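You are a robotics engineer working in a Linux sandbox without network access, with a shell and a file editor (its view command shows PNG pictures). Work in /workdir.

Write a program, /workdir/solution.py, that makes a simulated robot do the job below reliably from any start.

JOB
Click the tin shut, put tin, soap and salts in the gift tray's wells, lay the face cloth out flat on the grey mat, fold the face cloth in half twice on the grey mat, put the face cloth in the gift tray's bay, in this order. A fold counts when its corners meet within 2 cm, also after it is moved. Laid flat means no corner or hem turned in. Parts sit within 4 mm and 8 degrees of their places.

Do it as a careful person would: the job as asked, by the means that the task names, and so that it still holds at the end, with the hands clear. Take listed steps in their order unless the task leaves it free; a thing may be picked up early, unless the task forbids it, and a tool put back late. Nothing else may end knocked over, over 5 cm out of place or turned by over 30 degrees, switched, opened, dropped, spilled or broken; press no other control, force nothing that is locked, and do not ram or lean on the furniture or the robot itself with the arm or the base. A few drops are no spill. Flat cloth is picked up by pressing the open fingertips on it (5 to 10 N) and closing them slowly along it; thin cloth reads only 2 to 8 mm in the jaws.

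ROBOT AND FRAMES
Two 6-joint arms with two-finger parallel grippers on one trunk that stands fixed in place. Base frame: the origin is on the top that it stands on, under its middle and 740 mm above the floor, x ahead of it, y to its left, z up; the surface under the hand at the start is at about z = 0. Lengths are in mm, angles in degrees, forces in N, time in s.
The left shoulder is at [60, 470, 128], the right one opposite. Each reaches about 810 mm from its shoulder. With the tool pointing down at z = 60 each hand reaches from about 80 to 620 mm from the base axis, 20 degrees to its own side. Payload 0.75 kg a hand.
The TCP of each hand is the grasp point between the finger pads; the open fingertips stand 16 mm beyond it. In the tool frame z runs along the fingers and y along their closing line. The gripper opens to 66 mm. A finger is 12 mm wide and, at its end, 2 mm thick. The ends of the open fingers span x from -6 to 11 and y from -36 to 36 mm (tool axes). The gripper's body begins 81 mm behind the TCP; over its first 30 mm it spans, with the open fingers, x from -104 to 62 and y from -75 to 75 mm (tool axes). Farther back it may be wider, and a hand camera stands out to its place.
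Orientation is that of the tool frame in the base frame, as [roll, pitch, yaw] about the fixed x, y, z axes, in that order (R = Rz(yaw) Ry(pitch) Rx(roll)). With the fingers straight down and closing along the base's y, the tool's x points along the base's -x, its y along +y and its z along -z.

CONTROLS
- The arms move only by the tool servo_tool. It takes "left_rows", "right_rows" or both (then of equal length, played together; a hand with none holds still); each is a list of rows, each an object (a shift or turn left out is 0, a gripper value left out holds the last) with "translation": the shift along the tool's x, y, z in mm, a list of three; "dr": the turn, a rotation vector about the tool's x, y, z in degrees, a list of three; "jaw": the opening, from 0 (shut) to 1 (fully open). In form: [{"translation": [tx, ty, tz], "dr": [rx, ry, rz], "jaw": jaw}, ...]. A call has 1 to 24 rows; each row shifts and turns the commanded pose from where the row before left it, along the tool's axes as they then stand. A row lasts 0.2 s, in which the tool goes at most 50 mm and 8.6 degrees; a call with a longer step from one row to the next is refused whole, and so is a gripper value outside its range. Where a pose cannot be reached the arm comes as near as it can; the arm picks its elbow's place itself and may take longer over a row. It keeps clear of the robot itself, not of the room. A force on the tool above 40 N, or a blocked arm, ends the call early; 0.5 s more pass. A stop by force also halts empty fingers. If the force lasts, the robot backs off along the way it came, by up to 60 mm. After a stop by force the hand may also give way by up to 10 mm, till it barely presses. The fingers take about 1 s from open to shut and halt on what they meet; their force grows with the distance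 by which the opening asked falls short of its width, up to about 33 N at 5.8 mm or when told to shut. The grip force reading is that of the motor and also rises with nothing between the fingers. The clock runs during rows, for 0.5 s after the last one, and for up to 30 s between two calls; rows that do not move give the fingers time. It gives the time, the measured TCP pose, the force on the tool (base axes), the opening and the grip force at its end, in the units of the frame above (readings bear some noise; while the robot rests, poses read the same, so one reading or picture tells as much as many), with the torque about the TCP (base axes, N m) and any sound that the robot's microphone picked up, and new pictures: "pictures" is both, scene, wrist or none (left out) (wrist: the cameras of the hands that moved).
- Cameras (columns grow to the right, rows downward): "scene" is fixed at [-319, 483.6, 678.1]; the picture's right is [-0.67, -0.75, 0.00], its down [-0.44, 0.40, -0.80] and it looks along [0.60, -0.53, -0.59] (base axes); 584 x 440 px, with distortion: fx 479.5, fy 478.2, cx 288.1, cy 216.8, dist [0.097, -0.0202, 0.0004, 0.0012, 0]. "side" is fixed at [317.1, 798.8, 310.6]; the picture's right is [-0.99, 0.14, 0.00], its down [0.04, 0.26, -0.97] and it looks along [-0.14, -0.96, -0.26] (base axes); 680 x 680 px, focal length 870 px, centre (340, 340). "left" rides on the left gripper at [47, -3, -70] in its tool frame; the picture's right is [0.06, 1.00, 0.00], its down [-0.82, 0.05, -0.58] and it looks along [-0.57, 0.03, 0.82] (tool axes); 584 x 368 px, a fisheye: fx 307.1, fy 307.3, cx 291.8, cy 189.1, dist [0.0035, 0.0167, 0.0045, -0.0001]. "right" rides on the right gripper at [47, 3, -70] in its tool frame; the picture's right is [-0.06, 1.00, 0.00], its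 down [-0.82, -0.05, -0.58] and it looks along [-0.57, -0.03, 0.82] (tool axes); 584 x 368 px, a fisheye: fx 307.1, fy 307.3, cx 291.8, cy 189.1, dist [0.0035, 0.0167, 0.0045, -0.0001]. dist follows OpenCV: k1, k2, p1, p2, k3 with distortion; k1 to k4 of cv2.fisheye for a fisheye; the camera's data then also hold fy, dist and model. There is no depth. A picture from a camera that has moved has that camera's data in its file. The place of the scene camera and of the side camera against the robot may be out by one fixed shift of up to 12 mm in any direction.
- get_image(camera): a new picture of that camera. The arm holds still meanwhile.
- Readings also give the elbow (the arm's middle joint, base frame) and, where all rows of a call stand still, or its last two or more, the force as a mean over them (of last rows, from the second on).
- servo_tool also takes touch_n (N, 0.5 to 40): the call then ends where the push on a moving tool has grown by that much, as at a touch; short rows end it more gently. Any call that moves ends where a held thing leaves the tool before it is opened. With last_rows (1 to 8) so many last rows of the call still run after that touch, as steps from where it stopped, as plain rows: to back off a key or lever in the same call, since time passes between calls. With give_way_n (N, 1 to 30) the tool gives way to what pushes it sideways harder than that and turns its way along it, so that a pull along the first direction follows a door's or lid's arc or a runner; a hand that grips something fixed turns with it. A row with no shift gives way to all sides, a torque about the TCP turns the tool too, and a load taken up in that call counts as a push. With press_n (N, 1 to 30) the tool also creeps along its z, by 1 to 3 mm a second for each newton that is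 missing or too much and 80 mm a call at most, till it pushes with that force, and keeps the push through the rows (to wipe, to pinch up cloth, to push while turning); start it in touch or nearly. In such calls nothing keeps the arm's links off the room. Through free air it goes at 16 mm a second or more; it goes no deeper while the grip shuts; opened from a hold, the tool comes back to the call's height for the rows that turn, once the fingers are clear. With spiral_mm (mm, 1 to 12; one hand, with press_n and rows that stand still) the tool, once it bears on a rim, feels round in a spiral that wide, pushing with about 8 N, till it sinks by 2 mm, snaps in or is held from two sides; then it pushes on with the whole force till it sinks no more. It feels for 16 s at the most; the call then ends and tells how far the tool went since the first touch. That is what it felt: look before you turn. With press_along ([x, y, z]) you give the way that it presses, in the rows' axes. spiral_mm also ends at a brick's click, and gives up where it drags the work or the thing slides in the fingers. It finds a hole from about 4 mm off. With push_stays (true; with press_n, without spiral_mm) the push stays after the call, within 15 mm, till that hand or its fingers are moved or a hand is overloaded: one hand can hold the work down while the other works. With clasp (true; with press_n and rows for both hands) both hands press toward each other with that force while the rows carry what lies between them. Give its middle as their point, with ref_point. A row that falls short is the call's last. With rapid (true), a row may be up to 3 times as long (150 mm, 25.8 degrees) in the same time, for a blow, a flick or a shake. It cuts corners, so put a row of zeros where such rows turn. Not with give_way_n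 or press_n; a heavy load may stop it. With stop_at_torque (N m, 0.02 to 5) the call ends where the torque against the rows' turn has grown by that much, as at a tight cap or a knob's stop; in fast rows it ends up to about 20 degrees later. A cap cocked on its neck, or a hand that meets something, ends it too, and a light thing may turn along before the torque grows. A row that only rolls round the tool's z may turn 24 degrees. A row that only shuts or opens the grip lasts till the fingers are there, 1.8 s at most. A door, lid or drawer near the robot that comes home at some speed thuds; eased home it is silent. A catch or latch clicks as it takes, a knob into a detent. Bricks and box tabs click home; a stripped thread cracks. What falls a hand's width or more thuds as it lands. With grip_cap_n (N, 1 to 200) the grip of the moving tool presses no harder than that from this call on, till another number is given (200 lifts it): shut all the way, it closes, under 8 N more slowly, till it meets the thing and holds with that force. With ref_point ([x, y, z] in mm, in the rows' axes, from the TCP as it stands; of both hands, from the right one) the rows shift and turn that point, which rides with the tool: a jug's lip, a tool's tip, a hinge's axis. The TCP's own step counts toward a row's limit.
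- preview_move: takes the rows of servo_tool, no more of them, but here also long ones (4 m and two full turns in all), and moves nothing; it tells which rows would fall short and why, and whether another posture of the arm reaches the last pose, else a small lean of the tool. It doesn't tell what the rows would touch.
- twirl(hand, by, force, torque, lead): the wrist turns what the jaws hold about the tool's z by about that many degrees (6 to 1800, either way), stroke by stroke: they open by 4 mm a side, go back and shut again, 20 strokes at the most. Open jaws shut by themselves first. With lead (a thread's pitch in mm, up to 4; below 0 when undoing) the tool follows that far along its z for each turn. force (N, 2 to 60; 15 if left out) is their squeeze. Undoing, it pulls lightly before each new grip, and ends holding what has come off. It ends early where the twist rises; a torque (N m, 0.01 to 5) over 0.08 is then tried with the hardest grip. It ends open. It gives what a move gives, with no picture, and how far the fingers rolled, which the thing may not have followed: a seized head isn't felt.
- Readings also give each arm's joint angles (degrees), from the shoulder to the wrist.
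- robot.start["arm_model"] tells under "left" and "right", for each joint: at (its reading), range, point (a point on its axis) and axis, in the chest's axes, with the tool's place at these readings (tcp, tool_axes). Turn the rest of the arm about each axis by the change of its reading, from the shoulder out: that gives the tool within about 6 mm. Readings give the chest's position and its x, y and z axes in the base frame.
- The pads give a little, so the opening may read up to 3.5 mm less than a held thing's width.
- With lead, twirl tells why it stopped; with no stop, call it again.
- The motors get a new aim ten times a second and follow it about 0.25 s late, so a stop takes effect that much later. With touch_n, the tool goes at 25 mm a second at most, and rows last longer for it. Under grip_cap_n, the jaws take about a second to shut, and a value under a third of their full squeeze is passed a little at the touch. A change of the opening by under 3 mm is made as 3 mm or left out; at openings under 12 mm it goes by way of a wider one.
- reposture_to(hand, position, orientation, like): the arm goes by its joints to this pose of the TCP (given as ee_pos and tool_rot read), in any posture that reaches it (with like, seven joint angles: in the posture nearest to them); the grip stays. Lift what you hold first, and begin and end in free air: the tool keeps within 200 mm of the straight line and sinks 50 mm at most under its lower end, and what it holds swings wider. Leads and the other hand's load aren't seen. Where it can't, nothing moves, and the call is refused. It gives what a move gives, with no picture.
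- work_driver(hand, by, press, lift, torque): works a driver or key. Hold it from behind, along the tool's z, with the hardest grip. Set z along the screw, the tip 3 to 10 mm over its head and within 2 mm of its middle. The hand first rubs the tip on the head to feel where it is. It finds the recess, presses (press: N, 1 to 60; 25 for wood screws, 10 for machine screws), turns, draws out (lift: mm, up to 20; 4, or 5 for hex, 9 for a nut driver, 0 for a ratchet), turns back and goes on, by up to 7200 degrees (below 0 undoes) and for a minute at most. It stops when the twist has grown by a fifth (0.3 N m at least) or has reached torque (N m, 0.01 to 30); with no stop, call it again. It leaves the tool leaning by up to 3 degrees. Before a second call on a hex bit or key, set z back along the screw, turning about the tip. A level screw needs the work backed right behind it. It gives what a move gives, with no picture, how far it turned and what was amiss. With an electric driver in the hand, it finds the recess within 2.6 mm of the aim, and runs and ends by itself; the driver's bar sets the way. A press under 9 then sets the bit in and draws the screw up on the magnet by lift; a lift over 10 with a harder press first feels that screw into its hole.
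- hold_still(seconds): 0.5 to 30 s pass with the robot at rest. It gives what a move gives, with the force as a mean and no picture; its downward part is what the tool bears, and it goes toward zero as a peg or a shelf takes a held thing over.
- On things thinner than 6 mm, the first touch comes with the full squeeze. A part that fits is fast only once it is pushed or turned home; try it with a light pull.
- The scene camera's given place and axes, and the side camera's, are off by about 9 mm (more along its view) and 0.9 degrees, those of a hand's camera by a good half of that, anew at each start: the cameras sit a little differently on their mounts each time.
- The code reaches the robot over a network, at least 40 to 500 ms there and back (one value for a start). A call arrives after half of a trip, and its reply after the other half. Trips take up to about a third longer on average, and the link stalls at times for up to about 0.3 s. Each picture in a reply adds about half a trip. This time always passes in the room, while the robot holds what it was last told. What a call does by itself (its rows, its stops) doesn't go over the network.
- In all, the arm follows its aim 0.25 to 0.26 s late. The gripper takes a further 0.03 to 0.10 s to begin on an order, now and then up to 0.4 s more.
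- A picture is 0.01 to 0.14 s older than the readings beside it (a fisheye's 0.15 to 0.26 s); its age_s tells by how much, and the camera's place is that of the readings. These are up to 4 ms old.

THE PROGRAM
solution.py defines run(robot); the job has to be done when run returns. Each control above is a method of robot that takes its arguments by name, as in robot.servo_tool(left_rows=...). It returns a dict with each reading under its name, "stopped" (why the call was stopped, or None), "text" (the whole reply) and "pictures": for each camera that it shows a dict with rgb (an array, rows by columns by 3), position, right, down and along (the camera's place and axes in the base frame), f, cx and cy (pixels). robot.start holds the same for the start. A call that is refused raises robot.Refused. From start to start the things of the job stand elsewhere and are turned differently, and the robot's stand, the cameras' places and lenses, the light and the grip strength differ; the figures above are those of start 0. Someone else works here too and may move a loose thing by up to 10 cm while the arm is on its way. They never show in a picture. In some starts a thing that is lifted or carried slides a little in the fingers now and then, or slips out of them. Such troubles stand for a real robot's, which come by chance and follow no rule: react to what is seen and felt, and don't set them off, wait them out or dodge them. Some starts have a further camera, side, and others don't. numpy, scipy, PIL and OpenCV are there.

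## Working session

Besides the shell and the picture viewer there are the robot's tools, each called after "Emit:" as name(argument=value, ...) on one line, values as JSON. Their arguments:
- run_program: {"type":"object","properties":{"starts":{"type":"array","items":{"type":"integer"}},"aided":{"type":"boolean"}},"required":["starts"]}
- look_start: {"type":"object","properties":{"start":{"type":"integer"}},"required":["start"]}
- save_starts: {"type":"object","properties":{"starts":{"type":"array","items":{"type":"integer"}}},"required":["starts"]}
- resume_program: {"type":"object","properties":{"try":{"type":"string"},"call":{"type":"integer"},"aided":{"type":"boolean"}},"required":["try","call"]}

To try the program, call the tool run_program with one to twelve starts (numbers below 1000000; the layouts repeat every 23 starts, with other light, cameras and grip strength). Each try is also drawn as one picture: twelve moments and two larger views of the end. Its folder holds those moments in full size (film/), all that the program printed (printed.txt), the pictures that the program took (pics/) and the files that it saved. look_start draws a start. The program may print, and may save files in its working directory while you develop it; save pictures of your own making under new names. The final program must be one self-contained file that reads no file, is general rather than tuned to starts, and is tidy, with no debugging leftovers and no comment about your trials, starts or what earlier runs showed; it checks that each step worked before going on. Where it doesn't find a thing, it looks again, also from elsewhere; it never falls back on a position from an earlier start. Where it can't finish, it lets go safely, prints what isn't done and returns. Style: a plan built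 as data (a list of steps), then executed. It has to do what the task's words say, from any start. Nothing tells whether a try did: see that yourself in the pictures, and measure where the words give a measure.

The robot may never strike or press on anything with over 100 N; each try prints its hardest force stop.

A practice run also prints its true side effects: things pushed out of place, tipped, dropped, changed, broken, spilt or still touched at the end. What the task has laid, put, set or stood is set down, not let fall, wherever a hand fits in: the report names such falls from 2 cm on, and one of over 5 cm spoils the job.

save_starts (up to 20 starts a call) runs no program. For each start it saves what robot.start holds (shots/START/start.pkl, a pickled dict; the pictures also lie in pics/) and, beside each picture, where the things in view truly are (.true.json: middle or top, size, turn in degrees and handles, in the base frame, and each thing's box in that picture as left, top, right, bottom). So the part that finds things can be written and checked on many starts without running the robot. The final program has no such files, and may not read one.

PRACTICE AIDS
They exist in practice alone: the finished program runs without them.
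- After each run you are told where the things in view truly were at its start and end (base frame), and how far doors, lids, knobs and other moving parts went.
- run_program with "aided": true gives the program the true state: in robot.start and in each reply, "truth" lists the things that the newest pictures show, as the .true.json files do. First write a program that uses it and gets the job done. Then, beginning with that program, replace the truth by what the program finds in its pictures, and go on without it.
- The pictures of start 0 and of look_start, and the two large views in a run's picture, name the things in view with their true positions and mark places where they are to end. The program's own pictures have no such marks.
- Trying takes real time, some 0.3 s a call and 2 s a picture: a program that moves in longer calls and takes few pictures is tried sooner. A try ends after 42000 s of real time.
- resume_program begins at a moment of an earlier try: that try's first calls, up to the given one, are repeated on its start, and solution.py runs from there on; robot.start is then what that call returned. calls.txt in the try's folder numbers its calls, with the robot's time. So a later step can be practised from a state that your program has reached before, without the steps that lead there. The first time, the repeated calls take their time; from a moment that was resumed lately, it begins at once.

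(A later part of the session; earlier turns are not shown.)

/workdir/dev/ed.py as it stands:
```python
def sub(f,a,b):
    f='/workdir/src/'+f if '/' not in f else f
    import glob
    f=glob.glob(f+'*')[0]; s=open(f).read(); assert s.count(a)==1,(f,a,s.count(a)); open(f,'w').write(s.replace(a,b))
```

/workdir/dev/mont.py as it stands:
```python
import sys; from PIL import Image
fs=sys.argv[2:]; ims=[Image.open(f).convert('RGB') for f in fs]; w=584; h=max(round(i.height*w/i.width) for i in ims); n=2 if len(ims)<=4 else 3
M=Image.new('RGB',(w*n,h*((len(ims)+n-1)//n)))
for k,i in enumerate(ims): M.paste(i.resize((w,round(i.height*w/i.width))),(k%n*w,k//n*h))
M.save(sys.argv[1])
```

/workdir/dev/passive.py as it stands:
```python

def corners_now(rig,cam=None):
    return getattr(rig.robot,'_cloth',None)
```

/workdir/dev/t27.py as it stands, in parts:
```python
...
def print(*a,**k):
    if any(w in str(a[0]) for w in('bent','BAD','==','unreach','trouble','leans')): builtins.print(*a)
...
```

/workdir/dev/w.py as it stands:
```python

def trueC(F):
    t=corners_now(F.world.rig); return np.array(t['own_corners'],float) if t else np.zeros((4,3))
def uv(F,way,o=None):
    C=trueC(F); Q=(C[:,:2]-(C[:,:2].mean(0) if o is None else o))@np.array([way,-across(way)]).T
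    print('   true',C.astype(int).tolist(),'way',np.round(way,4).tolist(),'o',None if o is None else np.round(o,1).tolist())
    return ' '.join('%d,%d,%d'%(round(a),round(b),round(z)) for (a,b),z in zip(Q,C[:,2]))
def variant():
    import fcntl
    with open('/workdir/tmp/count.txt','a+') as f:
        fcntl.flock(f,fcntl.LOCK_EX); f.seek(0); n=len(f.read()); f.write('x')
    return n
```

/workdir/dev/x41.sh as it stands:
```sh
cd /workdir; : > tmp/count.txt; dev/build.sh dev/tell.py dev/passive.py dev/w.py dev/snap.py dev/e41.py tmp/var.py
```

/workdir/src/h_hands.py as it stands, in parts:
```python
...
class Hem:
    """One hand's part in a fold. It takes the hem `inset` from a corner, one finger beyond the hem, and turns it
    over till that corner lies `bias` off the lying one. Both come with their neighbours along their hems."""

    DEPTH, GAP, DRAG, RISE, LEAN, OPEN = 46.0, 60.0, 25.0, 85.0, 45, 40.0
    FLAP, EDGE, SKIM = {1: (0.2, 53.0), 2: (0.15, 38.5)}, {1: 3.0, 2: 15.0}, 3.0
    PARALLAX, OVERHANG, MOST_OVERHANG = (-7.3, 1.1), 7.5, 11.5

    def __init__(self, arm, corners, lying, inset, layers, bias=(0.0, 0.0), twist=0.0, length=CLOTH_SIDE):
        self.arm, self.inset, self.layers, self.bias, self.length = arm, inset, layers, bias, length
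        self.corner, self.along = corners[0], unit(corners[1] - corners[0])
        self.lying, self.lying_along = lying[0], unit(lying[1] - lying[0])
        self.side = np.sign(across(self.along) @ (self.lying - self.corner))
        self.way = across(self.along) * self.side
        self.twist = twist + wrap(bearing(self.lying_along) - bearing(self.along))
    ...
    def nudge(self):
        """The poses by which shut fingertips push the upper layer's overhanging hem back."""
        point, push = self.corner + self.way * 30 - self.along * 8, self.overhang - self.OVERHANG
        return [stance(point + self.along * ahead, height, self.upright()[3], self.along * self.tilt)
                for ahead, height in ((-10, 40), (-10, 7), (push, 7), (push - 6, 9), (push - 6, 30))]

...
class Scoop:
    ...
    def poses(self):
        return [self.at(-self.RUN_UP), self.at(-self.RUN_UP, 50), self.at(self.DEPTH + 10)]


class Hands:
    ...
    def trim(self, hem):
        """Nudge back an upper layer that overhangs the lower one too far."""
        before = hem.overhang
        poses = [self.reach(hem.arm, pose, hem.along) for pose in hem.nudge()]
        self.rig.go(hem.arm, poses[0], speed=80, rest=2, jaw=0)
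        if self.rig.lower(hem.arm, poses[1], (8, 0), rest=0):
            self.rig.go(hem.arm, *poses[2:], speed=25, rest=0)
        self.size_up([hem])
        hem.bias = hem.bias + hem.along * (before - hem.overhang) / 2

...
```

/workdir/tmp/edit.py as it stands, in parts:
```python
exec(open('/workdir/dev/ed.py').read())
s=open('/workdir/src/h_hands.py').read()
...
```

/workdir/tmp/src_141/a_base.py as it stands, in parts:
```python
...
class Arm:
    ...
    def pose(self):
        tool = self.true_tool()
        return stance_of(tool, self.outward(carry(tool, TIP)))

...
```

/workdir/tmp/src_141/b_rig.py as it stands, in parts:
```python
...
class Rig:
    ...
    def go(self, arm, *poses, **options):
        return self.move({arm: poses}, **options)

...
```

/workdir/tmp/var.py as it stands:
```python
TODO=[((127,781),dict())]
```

```bash
cd /workdir && cat src/i_folder.py src/z_plan.py
```

```text
# ---------------------------------------------------------------- laying out, folding and packing the cloth

class Folder:
    """The steps with the face cloth."""

    SKEW, OVER_RIGHT, OVER_LEFT, ASIDE = 7.4, 5.5, -2.5, -3.0
    NEAR_X, LEFT_Y, INSET, HELD_AT = 150.0, -44.0, 50.0, 48.0
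    LAYING = ((133, 204), (133, 146), (119, 115), (80, 75), (40, 35), (14, 9), (0, 0))
    TURNING_OUT = [[(28, 112, 33), (80, 68, 34), (128, 26, 44)]]
    SMOOTHING = [[(85, 85, 27), (22, 22, 24)], [(85, 85, 25.5), (22, 22, 22.5)]]

    def __init__(self, world, packer):
        self.world, self.packer, self.hands = world, packer, Hands(world)
        self.left, self.right = world.arms
        self.goal = self.view = None
        self.folds = 0

    # ------------------------------------------------------------ room on the mat

    def tray_edge(self):
        """How far to the right the tray reaches."""
        return carry(self.world.tray, raised(box_corners((0, 0), TRAY_SIZE), 0))[:, 1].min()

    def make_room(self):
        """Choose the cloth's place on the mat, clear of the mast's foot, and slide the tray off it if need be."""
        mat, slack = self.world.mat[:2, 3], (np.array(MAT_SIZE) - CLOTH_SIDE) / 2 - 14
        beside = self.tray_edge() - CLOTH_SIDE / 2 - 18
        self.goal = np.clip([215, beside if -186 < beside < -150 else -150], mat - slack, mat + slack)
        if norm(self.goal + [-CLOTH_SIDE / 2, CLOTH_SIDE / 2]) < 55:
            self.goal[1] = mat[1] - slack[1]
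        lack = self.goal[1] - beside
        if lack > 3:
            self.packer.slide_tray(self.world.tray[:2, 3] + [0, lack + 25])

    # ------------------------------------------------------------ seeing

    def find(self, point=None, height=CLOTH_HEIGHT, scale=1.0, first=None):
        """Look at the cloth where it is expected, else all over the table."""
        spots = [(self.right, self.goal + offset) for offset in ([80, -280], [0, 0], [220, -100], [120, -450])]
        spots += [(self.left, self.world.tray[:2, 3]), (self.left, np.array([400.0, 150.0]))]
        for arm, spot in ([] if point is None else [(first or self.right, point)]) + spots:
            self.view = self.hands.view(arm, spot, height, scale)
            if self.view is not None:
                return self.view
            scale = 1.0
        raise Trouble("the face cloth could not be found")

    def lies_flat(self):
        sheet = self.view.sheet
        print("!  sheet %.2f" % (self.view.area / CLOTH_SIDE ** 2), sheet.sides.round(), "%.1f" % sheet.misfit, self.view.whole, tell(self))  # DEBUG
        return self.view.open.mean() > 0.93 and sheet.misfit < 13 and np.abs(sheet.sides - CLOTH_SIDE).max() < 12

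    def lies_as_strip(self):
        strip = self.view.sheet
        print("!  strip", strip.sides.round(), "%.1f" % strip.misfit)  # DEBUG
        return strip.misfit < 24 and 115 < strip.size[0] < 165 and 260 < strip.size[1] < 310

    def lies_as_square(self):
        square = self.view.sheet
        print("!  square", square.sides.round(), "%.1f" % square.misfit)  # DEBUG
        return square.misfit < 28 and 110 < square.size.min() and square.size.max() < 170

    def lies_in_bay(self):
        outline = carry(inverse(self.world.tray), raised(self.view.outline, 0))
        return np.percentile(outside_box(outline, BAY_CENTRE, BAY_SIZE), 95) < 6

    def next_action(self):
        """Look at the cloth afresh and tell which action its state calls for."""
        self.find(None if self.view is None else self.view.middle, LAYER * 2 ** self.folds - 3)
        if self.folds == 2 and self.lies_in_bay():
            return self.packer.put_tray_back
        if outside_box(carry(inverse(self.world.tray), raised(self.view.middle, 0)), (0, 0), TRAY_SIZE) < 0:
            raise Trouble("the face cloth lies across the gift tray")
        if self.folds and self.lies_as_square():
            self.folds = 2
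            return self.bring_out
        if self.folds and self.lies_as_strip():
            return self.fold_twice
        return self.lay_flat

    def clean_corners(self):
        corners = [corner for corner in self.view.corners() if corner.flaw < 6]
        print("   corners", [(c.point.round(), round(c.inward), round(float(c.flaw), 1)) for c in corners])  # DEBUG
        return corners

    def left_reaches(self, corner):
        return self.hands.leaned(self.left, stance(corner.inside(24), 0, -90), most=30) is not None

    def overhang(self, sheet):
        return outside_box(carry(inverse(self.world.mat), raised(sheet.corners, 0)), (0, 0), MAT_SIZE).max()

    # ------------------------------------------------------------ laying out

    def draw_out(self):
        """Draw the heap by its best corner to the far left of the mat."""
        end = np.array([425.0, min(max(self.goal[1] + 115, -25), self.tray_edge() - 30)])
        corners = self.clean_corners()
        if corners:
            start = min(corners, key=lambda corner: corner.flaw + norm(corner.point - end) / 40).inside(22)
        else:
            start = self.view.front(unit(end - self.view.middle), 18)
        self.hands.slide({self.right: (start, end)})
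        self.find(end + unit(start - end) * 150)

    def swing_round(self):
        """Draw the corner that is to lie near and left toward its place, which frees the corner next to it."""
        end = np.array([190.0, self.goal[1] + 115])
        start = min(self.clean_corners(), key=lambda corner: norm(corner.point - end)).inside(22)
        print("!  swing", start.round(), end.round())  # DEBUG
        self.hands.slide({self.right: (start, end)})
        self.find(self.goal + [60, -20])

    def near_hem(self):
        """Two neighbouring corners, left and right, by which both hands can draw the cloth to its place."""
        pairs = [(a, b) for a, b in product(self.clean_corners(), repeat=2)
                 if 200 < norm(a.point - b.point) < 295 and 62 < bearing(a.point - b.point) < 150
                 and (self.view.middle - a.point) @ across(b.point - a.point) > 0 and self.left_reaches(a)]
        return min(pairs, default=None,
                   key=lambda pair: pair[0].flaw + pair[1].flaw + abs(bearing(pair[0].point - pair[1].point) - 90) / 3)

    def spread(self, hem):
        """Draw the hem taut and square to the mat, then toward the robot."""
        starts = [corner.inside(24) for corner in hem]
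        ends = np.array([102.0, self.goal[1]]) + [[0, 133], [0, -128]]
        x = max(min(start[0] for start in starts) - 10, ends[0][0])
        self.hands.slide({arm: (start, np.array([x, end[1]]), end)
                          for arm, start, end in zip((self.left, self.right), starts, ends)})
        self.find(self.goal)

    def free_run(self, start, way, most):
        """How far a fingertip can draw the cloth that way before it nears the tray, the robot or the table's ends."""
        for length in range(0, int(most), 5):
            point = start + way * (length + 5)
            if (point[0] > 530 and way[0] > 0 or point[0] < (110 if point[1] > -130 else 40) and way[0] < 0
                    or point[1] > self.tray_edge() - 28 and way[1] > 0 or point[1] < -490 and way[1] < 0
                    or not 175 < norm(point - self.right.base) < 660):
                return length
        return most

    def draw(self, way, length):
        start = self.view.front(way, 18)
        shift = way * self.free_run(start, way, length)
        print("!  draw", start.round(), shift.round())  # DEBUG
        self.hands.slide({self.right: (start, start + shift)})
        self.find(self.view.middle + shift)

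    def move_by(self, shift):
        """Draw the flat cloth by a shift, or by as much of it as there is room for."""
        def gain(way):
            wanted = max(shift @ way, 0)
            return wanted ** 2 - (wanted - min(self.free_run(self.view.front(way, 18), way, wanted), wanted)) ** 2

        way = max((heading(bearing(shift) + more) for more in sorted(range(-60, 61, 15), key=abs)), key=gain)
        self.draw(way, shift @ way + 8)

    def unroll(self):
        """Draw the cloth away from what is turned under, which rolls out behind it."""
        square = self.view.full_square()
        rim = np.vstack([line_edge(a, b, 10)[:, :2] for a, b in zip(square, np.roll(square, -1, 0))] + [square])
        lack = np.maximum(outside_polygon(rim, self.view.outline), 0.1)
        way = -unit(lack ** 2 @ (rim - square.mean(0)))
        length = 2 * lack.max() + 90
        short = length - self.free_run(self.view.front(way, 18), way, length)
        if short > 30:
            self.draw(-way, short)
        self.draw(way, length)

    def lay_flat(self):
        self.folds = 0
        self.find()
        for share in (0.8, 0.45, 0.45, 0.35):
            if self.view.area > share * CLOTH_SIDE ** 2:
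                return self.smooth()
            self.draw_out()
        raise DeadEnd("the face cloth would not open")

    def smooth(self):
        spread, areas = False, []
        for attempt in range(8):
            areas.append(self.view.area / CLOTH_SIDE ** 2)
            if attempt >= 4 and areas[-1] < min(areas[-4] + 0.04, 0.7):
                raise DeadEnd("the face cloth would not open")
            if self.lies_flat():
                sheet = self.view.sheet
                shift, askew = self.goal - sheet.middle, abs(bearing(sheet.ahead))
                print("!  place", shift.round(), round(askew), round(self.overhang(sheet)))  # DEBUG
                if askew < 11 and np.all(np.abs(shift) < [32, 22]) and self.overhang(sheet) < 3 * attempt + 2:
                    return
                if askew < 7:
                    self.move_by(shift)
                elif shift[0] < -45 and self.left_reaches(sheet.corner(2)):
                    self.spread((sheet.corner(2), sheet.corner(3)))
                else:
                    self.move_by(shift + [90, 0])
            elif self.near_hem() and not spread:
                self.spread(self.near_hem())
                spread = True
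            elif attempt == 0 and self.clean_corners():
                self.swing_round()
            else:
                self.unroll()
        raise Trouble("the face cloth would not lie flat")

    # ------------------------------------------------------------ folding

    def fold_once(self):
        """Turn the far hem over toward the robot, askew by what the second fold will take back."""
        sheet = self.view.sheet
        far_right, far_left, near_left, near_right = sheet.corners
        side = unit(near_left - near_right)
        way, twist = across(side), math.degrees((self.OVER_LEFT - self.OVER_RIGHT) / CLOTH_SIDE)
        draw, leftward = self.NEAR_X - min(near_left[0], near_right[0]) - Hem.DRAG, sheet.middle[1] + 146
        bias = side * (self.SKEW + 0.025 * leftward) - way * (0.06 * leftward + 0.035 * (draw - 36))
        hems = [Hem(arm, corners, lying, 25, 1, bias + way * over, twist) for arm, corners, lying, over in (
            (self.left, (far_left, far_right), (near_left, near_right), self.OVER_LEFT),
            (self.right, (far_right, far_left), (near_right, near_left), self.OVER_RIGHT))]
        self.hands.turn_over(hems, draw)
        self.folds = 1
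        self.find(hems[0].lying - side * 140 - way * 70, 2 * LAYER - 3, 0.8)
        if not self.lies_as_strip():
            raise Trouble("the first fold's corners do not meet")

    def line_up(self):
        """Draw the strip to the right, where the hand that folds it has room to lean clear of the mast and the tray."""
        strip = self.view.sheet
        left_y = max(self.LEFT_Y, self.world.mat[1, 3] - MAT_SIZE[1] / 2 + 205)
        shift = np.array([0, left_y - strip.corners[1:3, 1].mean()])
        if shift[1] < -16:
            start = self.view.front(unit(shift), 30)
            self.hands.slide({self.right: (start, start + shift)}, height=2 * LAYER + 3)
            self.find(strip.middle + shift, 2 * LAYER - 3, 0.8)
            print("!  lined", shift.round(), (self.view.middle - strip.middle).round(), tell(self))  # DEBUG
            if not self.lies_as_strip():
                raise Trouble("the first fold has come apart")

    def fold_twice(self):
        """Turn the strip's right end over onto its left end, so that the first fold comes to lie on itself."""
        self.line_up()
        strip = self.view.sheet
        far_right, far_left, near_left, near_right = strip.corners
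        aside = self.ASIDE + np.clip(strip.sides[1] - strip.sides[3], -8, 8)
        hem = Hem(self.right, (near_right, far_right), (near_left, far_left), self.INSET, 2, strip.ahead * aside,
                  length=strip.size[1])
        self.hands.turn_over([hem], min(near_left[1] + 70 - self.tray_edge(), near_right[1] + 335, 50))
        self.folds = 2
        self.hands.wipe(hem)
        self.find(hem.lying + (hem.along - hem.way) * 70, 3 * LAYER, 0.65)
        if not self.lies_as_square():
            raise Trouble("the second fold's corners do not meet")

    def stroke_top(self, lines, lean=0):
        """Stroke the folded cloth along lines that are given from its open corner, and look at it again."""
        square, lines = self.view.sheet, np.array(lines)
        self.hands.stroke(self.right, np.dstack([square.from_open_corner(lines[..., :2]), lines[..., 2]]), lean)
        self.find(square.middle, 3 * LAYER, 0.65)
        if not self.lies_as_square():
            raise Trouble("the second fold has come apart")

    def neaten(self):
        """Turn out a corner that is rolled back, then stroke the top layer's slack toward the open corner."""
        for _ in range(3):
            if not self.view.dog_eared():
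                return self.stroke_top(self.SMOOTHING)
            self.stroke_top(self.TURNING_OUT, 25)
        raise Trouble("a corner of the face cloth stays rolled back")

    # ------------------------------------------------------------ packing

    def scoop(self, farther=0.0):
        """The scoop at the open corner, as nearly along the diagonal as the left wrist allows."""
        square = self.view.sheet
        way = heading(np.clip(bearing(square.diagonal), -53, -40))
        return Scoop(self.left, square.corners[2] + way * farther - across(way) * 3, way)

    def lack_of_room(self, room):
        """How far the folded cloth must go along its diagonal for the left hand to scoop it up with that room."""
        for farther in range(0, 200, 10):
            if all(self.hands.fits(self.left, pose, room) for pose in self.scoop(farther).poses()):
                return farther
        raise Trouble("the folded face cloth is out of reach")

    def bring_out(self):
        """Slide the folded cloth away from the mast and the tray, till the left hand can lean beside it."""
        for _ in range(3):
            way, middle, lack = self.scoop().way, self.view.sheet.middle, self.lack_of_room(48)
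            if lack:
                start, middle = middle + self.view.sheet.diagonal * 25, middle + way * lack
                self.hands.slide({self.right: (start, start + way * (lack + 15))}, height=33)
                print("!  slid", lack, tell(self, across(self.view.sheet.ahead)))  # DEBUG
            self.packer.find_tray()
            self.find(middle, 3 * LAYER, 0.65)
            if not self.lies_as_square():
                raise Trouble("the second fold has come apart")
            if not self.lack_of_room(33):
                return
        raise Trouble("the folded face cloth would not slide")

    def way_into_bay(self, grip, diagonal, middle):
        """A path that lays the hanging cloth along a diagonal of the bay; `middle` is from the grip."""
        tray, choices = self.world.tray, []
        for quarter in range(4):
            spin = bearing(tray[:, 0]) + 45 + 90 * quarter - bearing(diagonal)
            turned = turn([0, 0, spin])[:2, :2]
            point = carry(tray, raised(BAY_CENTRE, 0))[:2] - turned @ middle
            end = stance(point, BAY_FLOOR + 13, self.left.facing(point, grip[3] + spin), turned @ grip[4:])
            wished = [shifted(end, turned @ diagonal * run, rise) for run, rise in self.LAYING]
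            path = [self.hands.leaned(self.left, pose, most=21) for pose in wished]
            if all(pose is not None for pose in path):
                choices.append((abs(end[3] - grip[3]) + 8 * norm(np.subtract(path, wished)[:, 4:]).max(), path))
        if not choices:
            raise Trouble("the bay is out of reach")
        return min(choices, key=lambda choice: choice[0])[1]

    def pack(self):
        """Take the folded cloth by its four corners, so that they stay together, and lay it in the bay."""
        hands, arm, square, scoop = self.hands, self.left, self.view.sheet, self.scoop()
        grip = scoop.lift()[-1]
        path = self.way_into_bay(grip, square.diagonal, square.middle - scoop.corner - scoop.way * self.HELD_AT)
        hands.way = across(square.ahead)  # DEBUG
        print("!  stack", scoop.corner.round(), round(bearing(scoop.way)), (trueC(self)[:, :2].mean(0) - scoop.corner).round(), tell(self, hands.way))  # DEBUG
        hands.scoop_up(scoop)
        hands.carry({arm: [hands.reach(arm, pose) for pose in scoop.lift()]}, 90)
        print("!  hang", arm.gap, tell(self), path[0].round(), path[-1].round())  # DEBUG
        self.world.travel(arm, path[0], height=212, speed=120)
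        hands.carry({arm: path[1:]}, 90)
        print("!  laid", arm.gap, tell(self))  # DEBUG
        hands.rig.stay([arm], 5, jaw=FULL_GAP)
        hands.rise([arm])
        T = turn([0, 0, path[-1][3] - grip[3]])[:2, :2]  # DEBUG
        print("!  free", tell(self, T @ across(square.ahead)))  # DEBUG
        self.find(carry(self.world.tray, raised(BAY_CENTRE, 0))[:2], BAY_FLOOR + 3 * LAYER, 0.65, arm)
        print("!  bay", tell(self, T @ across(square.ahead)), (carry(inverse(self.world.tray), raised(self.view.middle, 0))[:2] - BAY_CENTRE).round())  # DEBUG
        if not self.lies_in_bay():
            raise Trouble("the face cloth does not lie in the bay")

    def inspect(self):
        if not self.lies_as_square():
            self.find(self.view.middle, BAY_FLOOR + 3 * LAYER, 0.8, self.left)
            if not self.lies_as_square():
                raise Trouble("the face cloth's corners have come apart")


# ---------------------------------------------------------------- the plan

Step = namedtuple("Step", "name action mend", defaults=[None])
MOST_MENDS = 4
UNREADABLE = (ValueError, ArithmeticError, IndexError, cv2.error)  # raised by a picture with too little in it


def plan(world):
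    """The steps in their order. After a trouble, a step's `mend` tells which action to go on from."""
    packer = Packer(world)
    folder = Folder(world, packer)
    return [
        Step("find the gift tray and the grey mat", world.survey),
        Step("click the tin shut", packer.shut_tin),
        Step("put the tin in its well", partial(packer.fill_well, SHUT_TIN)),
        Step("put the soap in its well", partial(packer.fill_well, SOAP)),
        Step("put the salts in their well", partial(packer.fill_well, SALTS)),
        Step("make room on the mat", folder.make_room),
        Step("lay the face cloth out flat", folder.lay_flat, folder.next_action),
        Step("fold the face cloth in half", folder.fold_once, folder.next_action),
        Step("fold the face cloth in half again", folder.fold_twice, folder.next_action),
        Step("smooth the folded face cloth", folder.neaten, folder.next_action),
        Step("bring the face cloth into the left hand's reach", folder.bring_out, folder.next_action),
        Step("put the face cloth in the bay", folder.pack, folder.next_action),
        Step("have the gift tray where it stood", packer.put_tray_back),
        Step("have the face cloth still folded", folder.inspect),
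    ]


def clear_hands(world):
    """Set down whatever is held, let go, and take both hands up and away."""
    rig = world.rig
    for arm in world.arms:
        if arm.gap > 2 and arm.grip > 2:
            rig.go(arm, shifted(arm.goal, up=min(8 - arm.goal[2], 0)), touch_n=12)
            rig.stay([arm], 3, jaw=min(arm.gap + 30, FULL_GAP))
        if arm.goal[2] < 90:
            rig.go(arm, world.within_reach(arm, shifted(arm.goal, up=95 - arm.goal[2])), speed=100)
    for arm in world.arms[::-1]:
        world.travel(arm, world.rest_pose(arm))


def run(robot):
    world = World(Rig(robot))
    steps = plan(world)
    index, mends, troubled = 0, 0, False
    while index < len(steps):
        try:
            if troubled:
                index = [step.action for step in steps].index(steps[index].mend())
            steps[index].action()
            index, troubled = index + 1, False
        except (Trouble, robot.Refused, *UNREADABLE) as trouble:
            print("! could not " + steps[index].name + ":", trouble)
            clear_hands(world)
            mends, troubled = mends + 1, True
            if steps[index].mend is None or mends > MOST_MENDS or isinstance(trouble, DeadEnd):
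                print("! not done:", "; ".join(step.name for step in steps[index:]))
                return
    clear_hands(world)
```

```bash
cd /workdir && cat dev/e41.py; cat dev/t136.py; cat dev/final.sh dev/pbuild.sh dev/build.sh
```

```text
def run(robot):
    key,v=TODO[variant()]; print('! V',key,v); F=restore(robot,*key,'8')
    for k,x in v.items(): setattr(Folder if hasattr(Folder,k) else Hem,k,x)
    try: F.fold_twice()
    except Trouble as e: print('! trouble',e)
ECHO=0
exec(open('/workdir/dev/t104.py').read().split('if __name__')[0])
for d in sorted(glob.glob('/workdir/runs/*_start*')):
    r=int(d.split('/')[-1].split('_')[0])
    if r<int(sys.argv[1]): continue
    try: T=[l[1:].strip() for l in open(d+'/trace.txt') if l.startswith('!')]
    except Exception: continue
    g=lambda t:[l for l in T if l.startswith(t)]
    w=[four(l) for l in g('wiped')]
    print(d[-12:],g('V')[0][2:] if g('V') else '', '| lack',g('apex')[-1].split("'")[1] if g('apex') else '', 'gap',g('took')[-1].split(']')[0][6:] if g('took') else '', '|',f(vec(w[-1][1][:,:2]))+' %4.1f'%mx(vec(w[-1][1][:,:2])) if w and w[-1] else '',*g('trouble'))
#!/bin/bash
# the self-contained program: no DEBUG lines, no wrapper
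cd /workdir
cat src/[a-z]_*.py | grep -v '# DEBUG$' | sed 's/print("! /print("/' > solution.py
python3 -c "import ast;ast.parse(open('solution.py').read())" && wc -l solution.py && grep -n 'print(' solution.py
#!/bin/bash
# aided build that only listens to the truth (no extra calls): same timing as the final program
cd /workdir; : > tmp/count.txt; dev/build.sh dev/tell.py dev/passive.py dev/w.py dev/snap.py src/z_plan.py dev/e28.py "$@"
#!/bin/bash
# usage: build.sh [experiment file]   (with logging wrapper)
cd /workdir
if [ -n "$1" ]; then cat src/[a-y]_*.py dev/cals.py "$@" dev/logwrap.py > solution.py; else cat src/[a-z]_*.py dev/logwrap.py > solution.py; fi
python3 -c "import ast;ast.parse(open('solution.py').read())"
```

```bash
cd /workdir && grep '^!' runs/151_*/trace.txt | cut -c1-220 | head -40; ls runs/151_*/ runs/151_*/pics | head -40; sed -n 1,140p src/e_cloth_view.py | grep -n "def notch" -A32
```

```text
! V (127, 781) {}
!  plan 17 [(0, 45, 4)] 28,-158,0 28,-158,0 28,-158,0 28,-158,0
!  corner [-0.5 -2.4]
!  notch D 12.4 s 10.5 true 14.5 11.5 -283,17,3 -272,2,11 1,13,13 -7,4,6
!  corner [ 1.3 -0.3]
!  notch D 13.5 s 11.4 true 14.5 11.5 -283,17,3 -272,2,11 1,13,13 -7,4,6
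!  took [8.6] [array([1., 3., 5.])] -285,28,10 -273,7,35 -22,7,13 -30,-1,6
!  taut [array([ 189.5, -325.1,   18. ])] -262,24,21 -249,3,46 -1,1,14 -8,-7,6
!  corner [-9.8 -4. ]
!  apex ['42.2'] -156,33,112 -134,14,137 3,10,14 -6,3,6
!  down [array([1., 0., 1.])] -53,26,43 -21,4,46 3,9,12 -6,3,6
!  open -14,20,40 -1,6,29 3,9,12 -6,3,6
!  done -8,19,23 4,5,16 3,9,10 -6,3,5 <4:18 al[-6  5  5 -4] ac[10 -4  0 -6] z[23 16 10  5] top45>
!  wiped -8,19,23 4,5,16 3,9,10 -6,3,5 <4:18 al[-6  5  5 -4] ac[10 -4  0 -6] z[23 16 10  5] top45>
!  square [140. 136. 148. 137.] 4.5
runs/151_start781/:
calls.txt
film
film.png
log.pkl
pics
printed.txt
solution.py
trace.txt

runs/151_start781/pics:
177_right.json
177_right.png
179_right.json
179_right.png
184_right.json
184_right.png
190_right.json
190_right.png
199_right.json
199_right.png
200_right.json
200_right.png
```

```bash
cd /workdir && grep -n "def notch" -A30 src/e_cloth_view.py; grep -n "def stance" -A14 src/a_base.py; grep -n "def lower" -A16 src/b_rig.py; grep -n "^TIP\|^LAYER\|LAYER =" src/*.py
```

```text
154:    def notch(self, corner, legs):
155-        """The step in the outline at a corner of two layers: its sizes along the two legs."""
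156-        local = (self.outline - corner) @ unit(legs).T
157-        local = local[np.abs(local).max(1) < 35]
158-        first, second = (local[np.argmin(local @ weights)] for weights in ((1, 4), (4, 1)))
159-        return (first - second) * [1, -1]
160-
161-    def dog_eared(self):
162-        """Whether a corner is rolled back over the twice-folded cloth: its edges cast lines of shadow on the top."""
163-        spots = self.sheet.from_open_corner(np.mgrid[25:121, 35:126].T)
164-        pixels = self.camera.pixels(raised(spots.reshape(-1, 2), 5 * LAYER))
165-        shade, clear = (sample(image.astype(np.float32), pixels).reshape(spots.shape[:2])
166-                        for image in (self.camera.rgb[..., 1], self.clear))
167-        shade = ndimage.gaussian_filter(np.log(shade + 10), 1.5)
168-        lines = (ndimage.grey_closing(shade, 17) - shade) * (ndimage.minimum_filter(clear, 9) > 0.99)
169-        print("!  lines %.3f" % np.percentile(lines[8:-8, 8:-8], 98))  # DEBUG
170-        return np.percentile(lines[8:-8, 8:-8], 98) > 0.2
171-
172-    def full_square(self):
173-        """The corners of the square that the cloth would cover if it lay open."""
174-        best = (-1.0, None)
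175-        for angle in range(90):
176-            axes = np.array([heading(angle), heading(angle + 90)])
177-            local = self.outline @ axes.T
178-            ends = np.array([np.percentile(local, 2, 0) + CLOTH_SIDE / 2, np.percentile(local, 98, 0) - CLOTH_SIDE / 2])
179-            for x, y in np.ndindex(2, 2):
180-                centre = np.array([ends[x, 0], ends[y, 1]])
181-                score = np.exp(-(outside_box(local, centre, (CLOTH_SIDE, CLOTH_SIDE)) / 4) ** 2).sum()
182-                if score > best[0]:
183-                    best = (score, box_corners(centre, (CLOTH_SIDE, CLOTH_SIDE)) @ axes)
184-        return best[1]
173:def stance(point, z, yaw, lean=(0.0, 0.0)):
174-    """A hand's pose: the point between the fingertips, the way its camera faces, and
175-    the level vector (degrees) by which the fingers point away from straight down."""
176-    return np.array([point[0], point[1], z, yaw, lean[0], lean[1]], float)
177-
178-
179-def tool_frame(pose):
180-    rotation = turn([pose[5], -pose[4], 0]) @ turn([0, 0, pose[3]]) @ DOWN
181-    return frame(pose[:3] - rotation @ TIP, rotation)
182-
183-
184:def stance_of(tool, near):
185-    """The pose of a tool frame, with the equivalent of its yaw that is nearest to `near`."""
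186-    fingers = tool[:3, 2]
187-    lean = unit(fingers[:2]) * math.degrees(math.atan2(norm(fingers[:2]), -fingers[2]))
188-    upright = turn([lean[1], -lean[0], 0]).T @ tool[:3, :3]
189-    tip = carry(tool, TIP)
190-    return stance(tip, tip[2], near + wrap(bearing(-upright[:, 0]) - near), lean)
191-
192-
193-def swung(pose, lean):
194-    """The pose with the fingers swung about their tips by a further lean."""
195-    rotation = turn([lean[1], -lean[0], 0]) @ tool_frame(pose)[:3, :3]
196-    return stance_of(frame(pose[:3] - rotation @ TIP, rotation), pose[3])
197-
198-
38:    def lower(self, arm, pose, heights, **options):
39-        """Come down on a pose by steps; each step mends what the joints' friction left of the last."""
40-        return all(self.go(arm, shifted(pose, up=height), speed=60, **options) for height in heights)
41-
42-    def unlock(self, arm, pose):
43-        """Bring an arm whose elbow is nearly straight to a pose by its joints; rows would stall there."""
44-        if arm.joints[2] < arm.limits[2, 0] + 12:
45-            tool, like = tool_frame(pose), np.zeros(7)
46-            like[JOINTS] = arm.posture(pose)[0]
47-            self.call("reposture_to", hand=arm.side, position=tool[:3, 3].tolist(), like=like.tolist(),
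48-                      orientation=Rotation.from_matrix(tool[:3, :3]).as_euler("xyz", degrees=True).tolist())
49-            arm.goal, arm.aimed = arm.pose(), arm.joints
50-
51-    def stay(self, arms, count=1, jaw=None, **options):
52-        """Rows that stand still: to work the jaws, to press, or for a picture."""
53-        return self.play({arm: [None] * count for arm in arms}, jaw, **options)
54-
src/a_base.py:167:TIP = np.array([3.5, 0.0, 15.5])
src/e_cloth_view.py:5:CLOTH_SIDE, CLOTH_HEIGHT, LAYER = 280.0, 3.0, 6.0
```

```bash
cd /workdir && python3 dev/mont.py tmp/m1.png runs/151_start781/pics/177_right.png runs/151_start781/pics/179_right.png runs/151_start781/pics/184_right.png; sed -n 1,60p src/b_rig.py; grep -n "17[7-9]\|18[0-4]" runs/151_start781/calls.txt | head -12 | cut -c1-250
```

```text
# ---------------------------------------------------------------- motion

class Rig:
    """Both arms, moved along paths of true poses."""

    def __init__(self, robot):
        self.robot = robot
        self.left, self.right = Arm("left", robot.start), Arm("right", robot.start)
        self.reply = robot.start
        self.snaps = 0

    def call(self, name, **arguments):
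        self.reply = getattr(self.robot, name)(**arguments)
        for arm in (self.left, self.right):
            arm.update(self.reply)
        self.snaps += any("snap" in line or "click" in line
                          for line in self.reply["text"].splitlines() if line.startswith("heard"))
        return self.reply

    def move(self, paths, speed=160.0, rest=1, jaw=None, **options):
        """Play `paths` (arm: list of poses, of equal length) together; True if not stopped."""
        tracks = {arm: [] for arm in paths}
        last = {arm: arm.goal for arm in paths}
        for poses in zip(*paths.values()):
            steps = [pose - last[arm] for arm, pose in zip(paths, poses)]
            count = max(1, *(math.ceil(max(norm(step[:3]) / (0.2 * speed), norm(step[3:]) / 7.0) - 1e-6)
                             for step in steps))
            for arm, step in zip(paths, steps):
                tracks[arm] += [last[arm] + step * (k + 1) / count for k in range(count)]
                last[arm] = tracks[arm][-1]
        return self.play({arm: track + track[-1:] * rest for arm, track in tracks.items()}, jaw, **options)

    def go(self, arm, *poses, **options):
        return self.move({arm: poses}, **options)

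    def lower(self, arm, pose, heights, **options):
        """Come down on a pose by steps; each step mends what the joints' friction left of the last."""
        return all(self.go(arm, shifted(pose, up=height), speed=60, **options) for height in heights)

    def unlock(self, arm, pose):
        """Bring an arm whose elbow is nearly straight to a pose by its joints; rows would stall there."""
        if arm.joints[2] < arm.limits[2, 0] + 12:
            tool, like = tool_frame(pose), np.zeros(7)
            like[JOINTS] = arm.posture(pose)[0]
            self.call("reposture_to", hand=arm.side, position=tool[:3, 3].tolist(), like=like.tolist(),
                      orientation=Rotation.from_matrix(tool[:3, :3]).as_euler("xyz", degrees=True).tolist())
            arm.goal, arm.aimed = arm.pose(), arm.joints

    def stay(self, arms, count=1, jaw=None, **options):
        """Rows that stand still: to work the jaws, to press, or for a picture."""
        return self.play({arm: [None] * count for arm in arms}, jaw, **options)

    def play(self, tracks, jaw=None, pictures=None, **options):
        length = len(next(iter(tracks.values())))
        for first in range(0, length, 24):
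            arguments = dict(options)
            if pictures and first + 24 >= length:
                arguments["pictures"] = pictures
73:73 177.1 s servo_tool
74:74 178.1 s servo_tool
75:75 179.7 s servo_tool
76:76 182.9 s servo_tool
77:77 184.4 s servo_tool
```

View /workdir/tmp/m1.png

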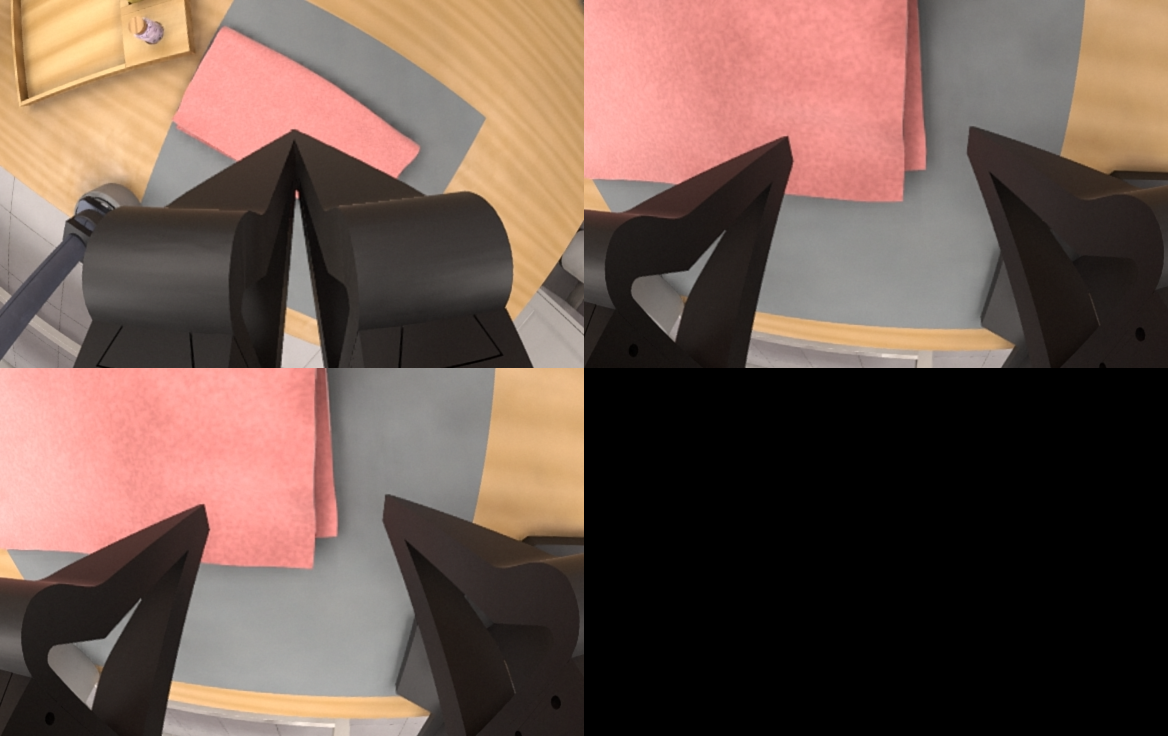

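```bash
cd /workdir && python3 - <<'E'
exec(open('/workdir/dev/ed.py').read())
sub('h_', """PARALLAX, OVERHANG, MOST_OVERHANG = (-7.3, 1.1), 7.5, 11.5""", """PARALLAX, OVERHANG, MOST_OVERHANG, LAG = (-7.3, 1.1), 7.5, 11.5, 6.0""")
sub('h_', """self.overhang - self.OVERHANG
""", """self.overhang - self.OVERHANG + self.LAG
""")
sub('h_', """            self.rig.go(hem.arm, *poses[2:], speed=25, rest=0)
""", """            self.rig.go(hem.arm, poses[2], speed=25)
            print("!  nudged", ((hem.arm.pose()[:2] - hem.corner) @ hem.along).round(1), ((poses[2][:2] - hem.corner) @ hem.along).round(1), hem.arm.pose()[2].round(1), uv(self, hem.way, hem.lying))  # DEBUG
            self.rig.go(hem.arm, *poses[3:], speed=50, rest=0)
""")
E
bash dev/x41.sh
```

```text
(no output)
```

Emit:
resume_program(try="127_start781", call=140, aided=true)

```text
start 781: the program ran to its end; ended at 423 s after 22 calls; force stops 0; side effects: none; picture: runs/152_start781/film.png
truly, at the start (base frame, mm): scrub tin middle [305.0, 185.0, 23.0], turned -144.0 degrees; soap bar middle [170.0, 205.0, 20.0], turned -152.0 degrees; bath salt tube middle [225.0, 125.0, 37.0], turned -144.0 degrees; tin lid middle [246.0, 263.0, 12.0], turned -144.0 degrees; face cloth middle [366.0, -539.0, 22.0], its own corners [[317.0, -595.0, 5.0], [410.0, -564.0, 3.0], [430.0, -412.0, 3.0], [266.0, -567.0, 4.0]], 32% lying open; grey mat top [185.0, -210.0, 0.0], turned 90.0 degrees; gift tray's bay top [233.0, 199.0, 6.0], turned -144.0 degrees; gift tray middle [257.0, 166.0, 12.0], turned -144.0 degrees; cotton bud pot middle [675.0, -480.0, 48.0], turned -75.0 degrees
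truly, at the end (base frame, mm): scrub tin middle [373.0, 120.0, 29.0], turned -148.0 degrees; soap bar middle [313.0, 75.0, 28.0], turned -144.0 degrees; bath salt tube middle [257.0, 36.0, 37.0], turned -141.0 degrees; tin lid middle [373.0, 120.0, 44.0], turned -144.0 degrees; face cloth middle [220.0, -148.0, 12.0], its own corners [[170.0, -87.0, 27.0], [153.0, -79.0, 16.0], [157.0, -76.0, 10.0], [150.0, -84.0, 5.0]], 27% lying open; grey mat top [185.0, -210.0, 0.0], turned 90.0 degrees; gift tray's bay top [233.0, 199.0, 6.0], turned -144.0 degrees; gift tray middle [257.0, 166.0, 12.0], turned -144.0 degrees
wall 153 s |
```

```bash
cd /workdir && grep '^!' runs/152_*/trace.txt | cut -c1-220 | head -40
```

```text
! V (127, 781) {}
!  plan 17 [(0, 45, 4)] 28,-158,0 28,-158,0 28,-158,0 28,-158,0
!  corner [-0.3 -2.4]
!  notch D 13.6 s 11.3 true 14.5 11.5 -283,17,3 -272,2,11 1,13,13 -7,4,6
!  nudged 4.0 4.1 6.9 -283,22,3 -271,12,14 1,12,13 -7,4,6
!  corner [ 5.  -0.5]
!  notch D 10.3 s 10.5 true 12.4 10.5 -283,18,3 -273,5,11 1,13,13 -7,4,6
!  took [7.0] [array([1., 3., 5.])] -286,38,14 -288,12,26 -22,6,13 -29,-2,6
!  taut [array([ 194.1, -325. ,   17.4])] -261,38,28 -260,9,37 2,3,13 -6,-5,6
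!  corner [-6.9 -3.6]
!  apex ['42.0'] -159,43,118 -130,12,130 4,9,14 -4,2,6
!  down [array([-0., -1., -0.])] -44,40,51 -4,17,28 4,9,11 -4,2,6
!  open -17,25,48 0,10,24 4,9,11 -4,2,6
!  done -7,23,29 1,5,16 4,8,10 -4,2,5 <4:21 al[-6  3  6 -3] ac[13 -5 -1 -8] z[29 16 10  5] top39>
!  wiped -6,22,27 1,5,16 4,8,10 -4,2,5 <4:20 al[-5  2  5 -3] ac[13 -5 -1 -7] z[27 16 10  5] top39>
!  square [141. 134. 144. 137.] 3.4
```

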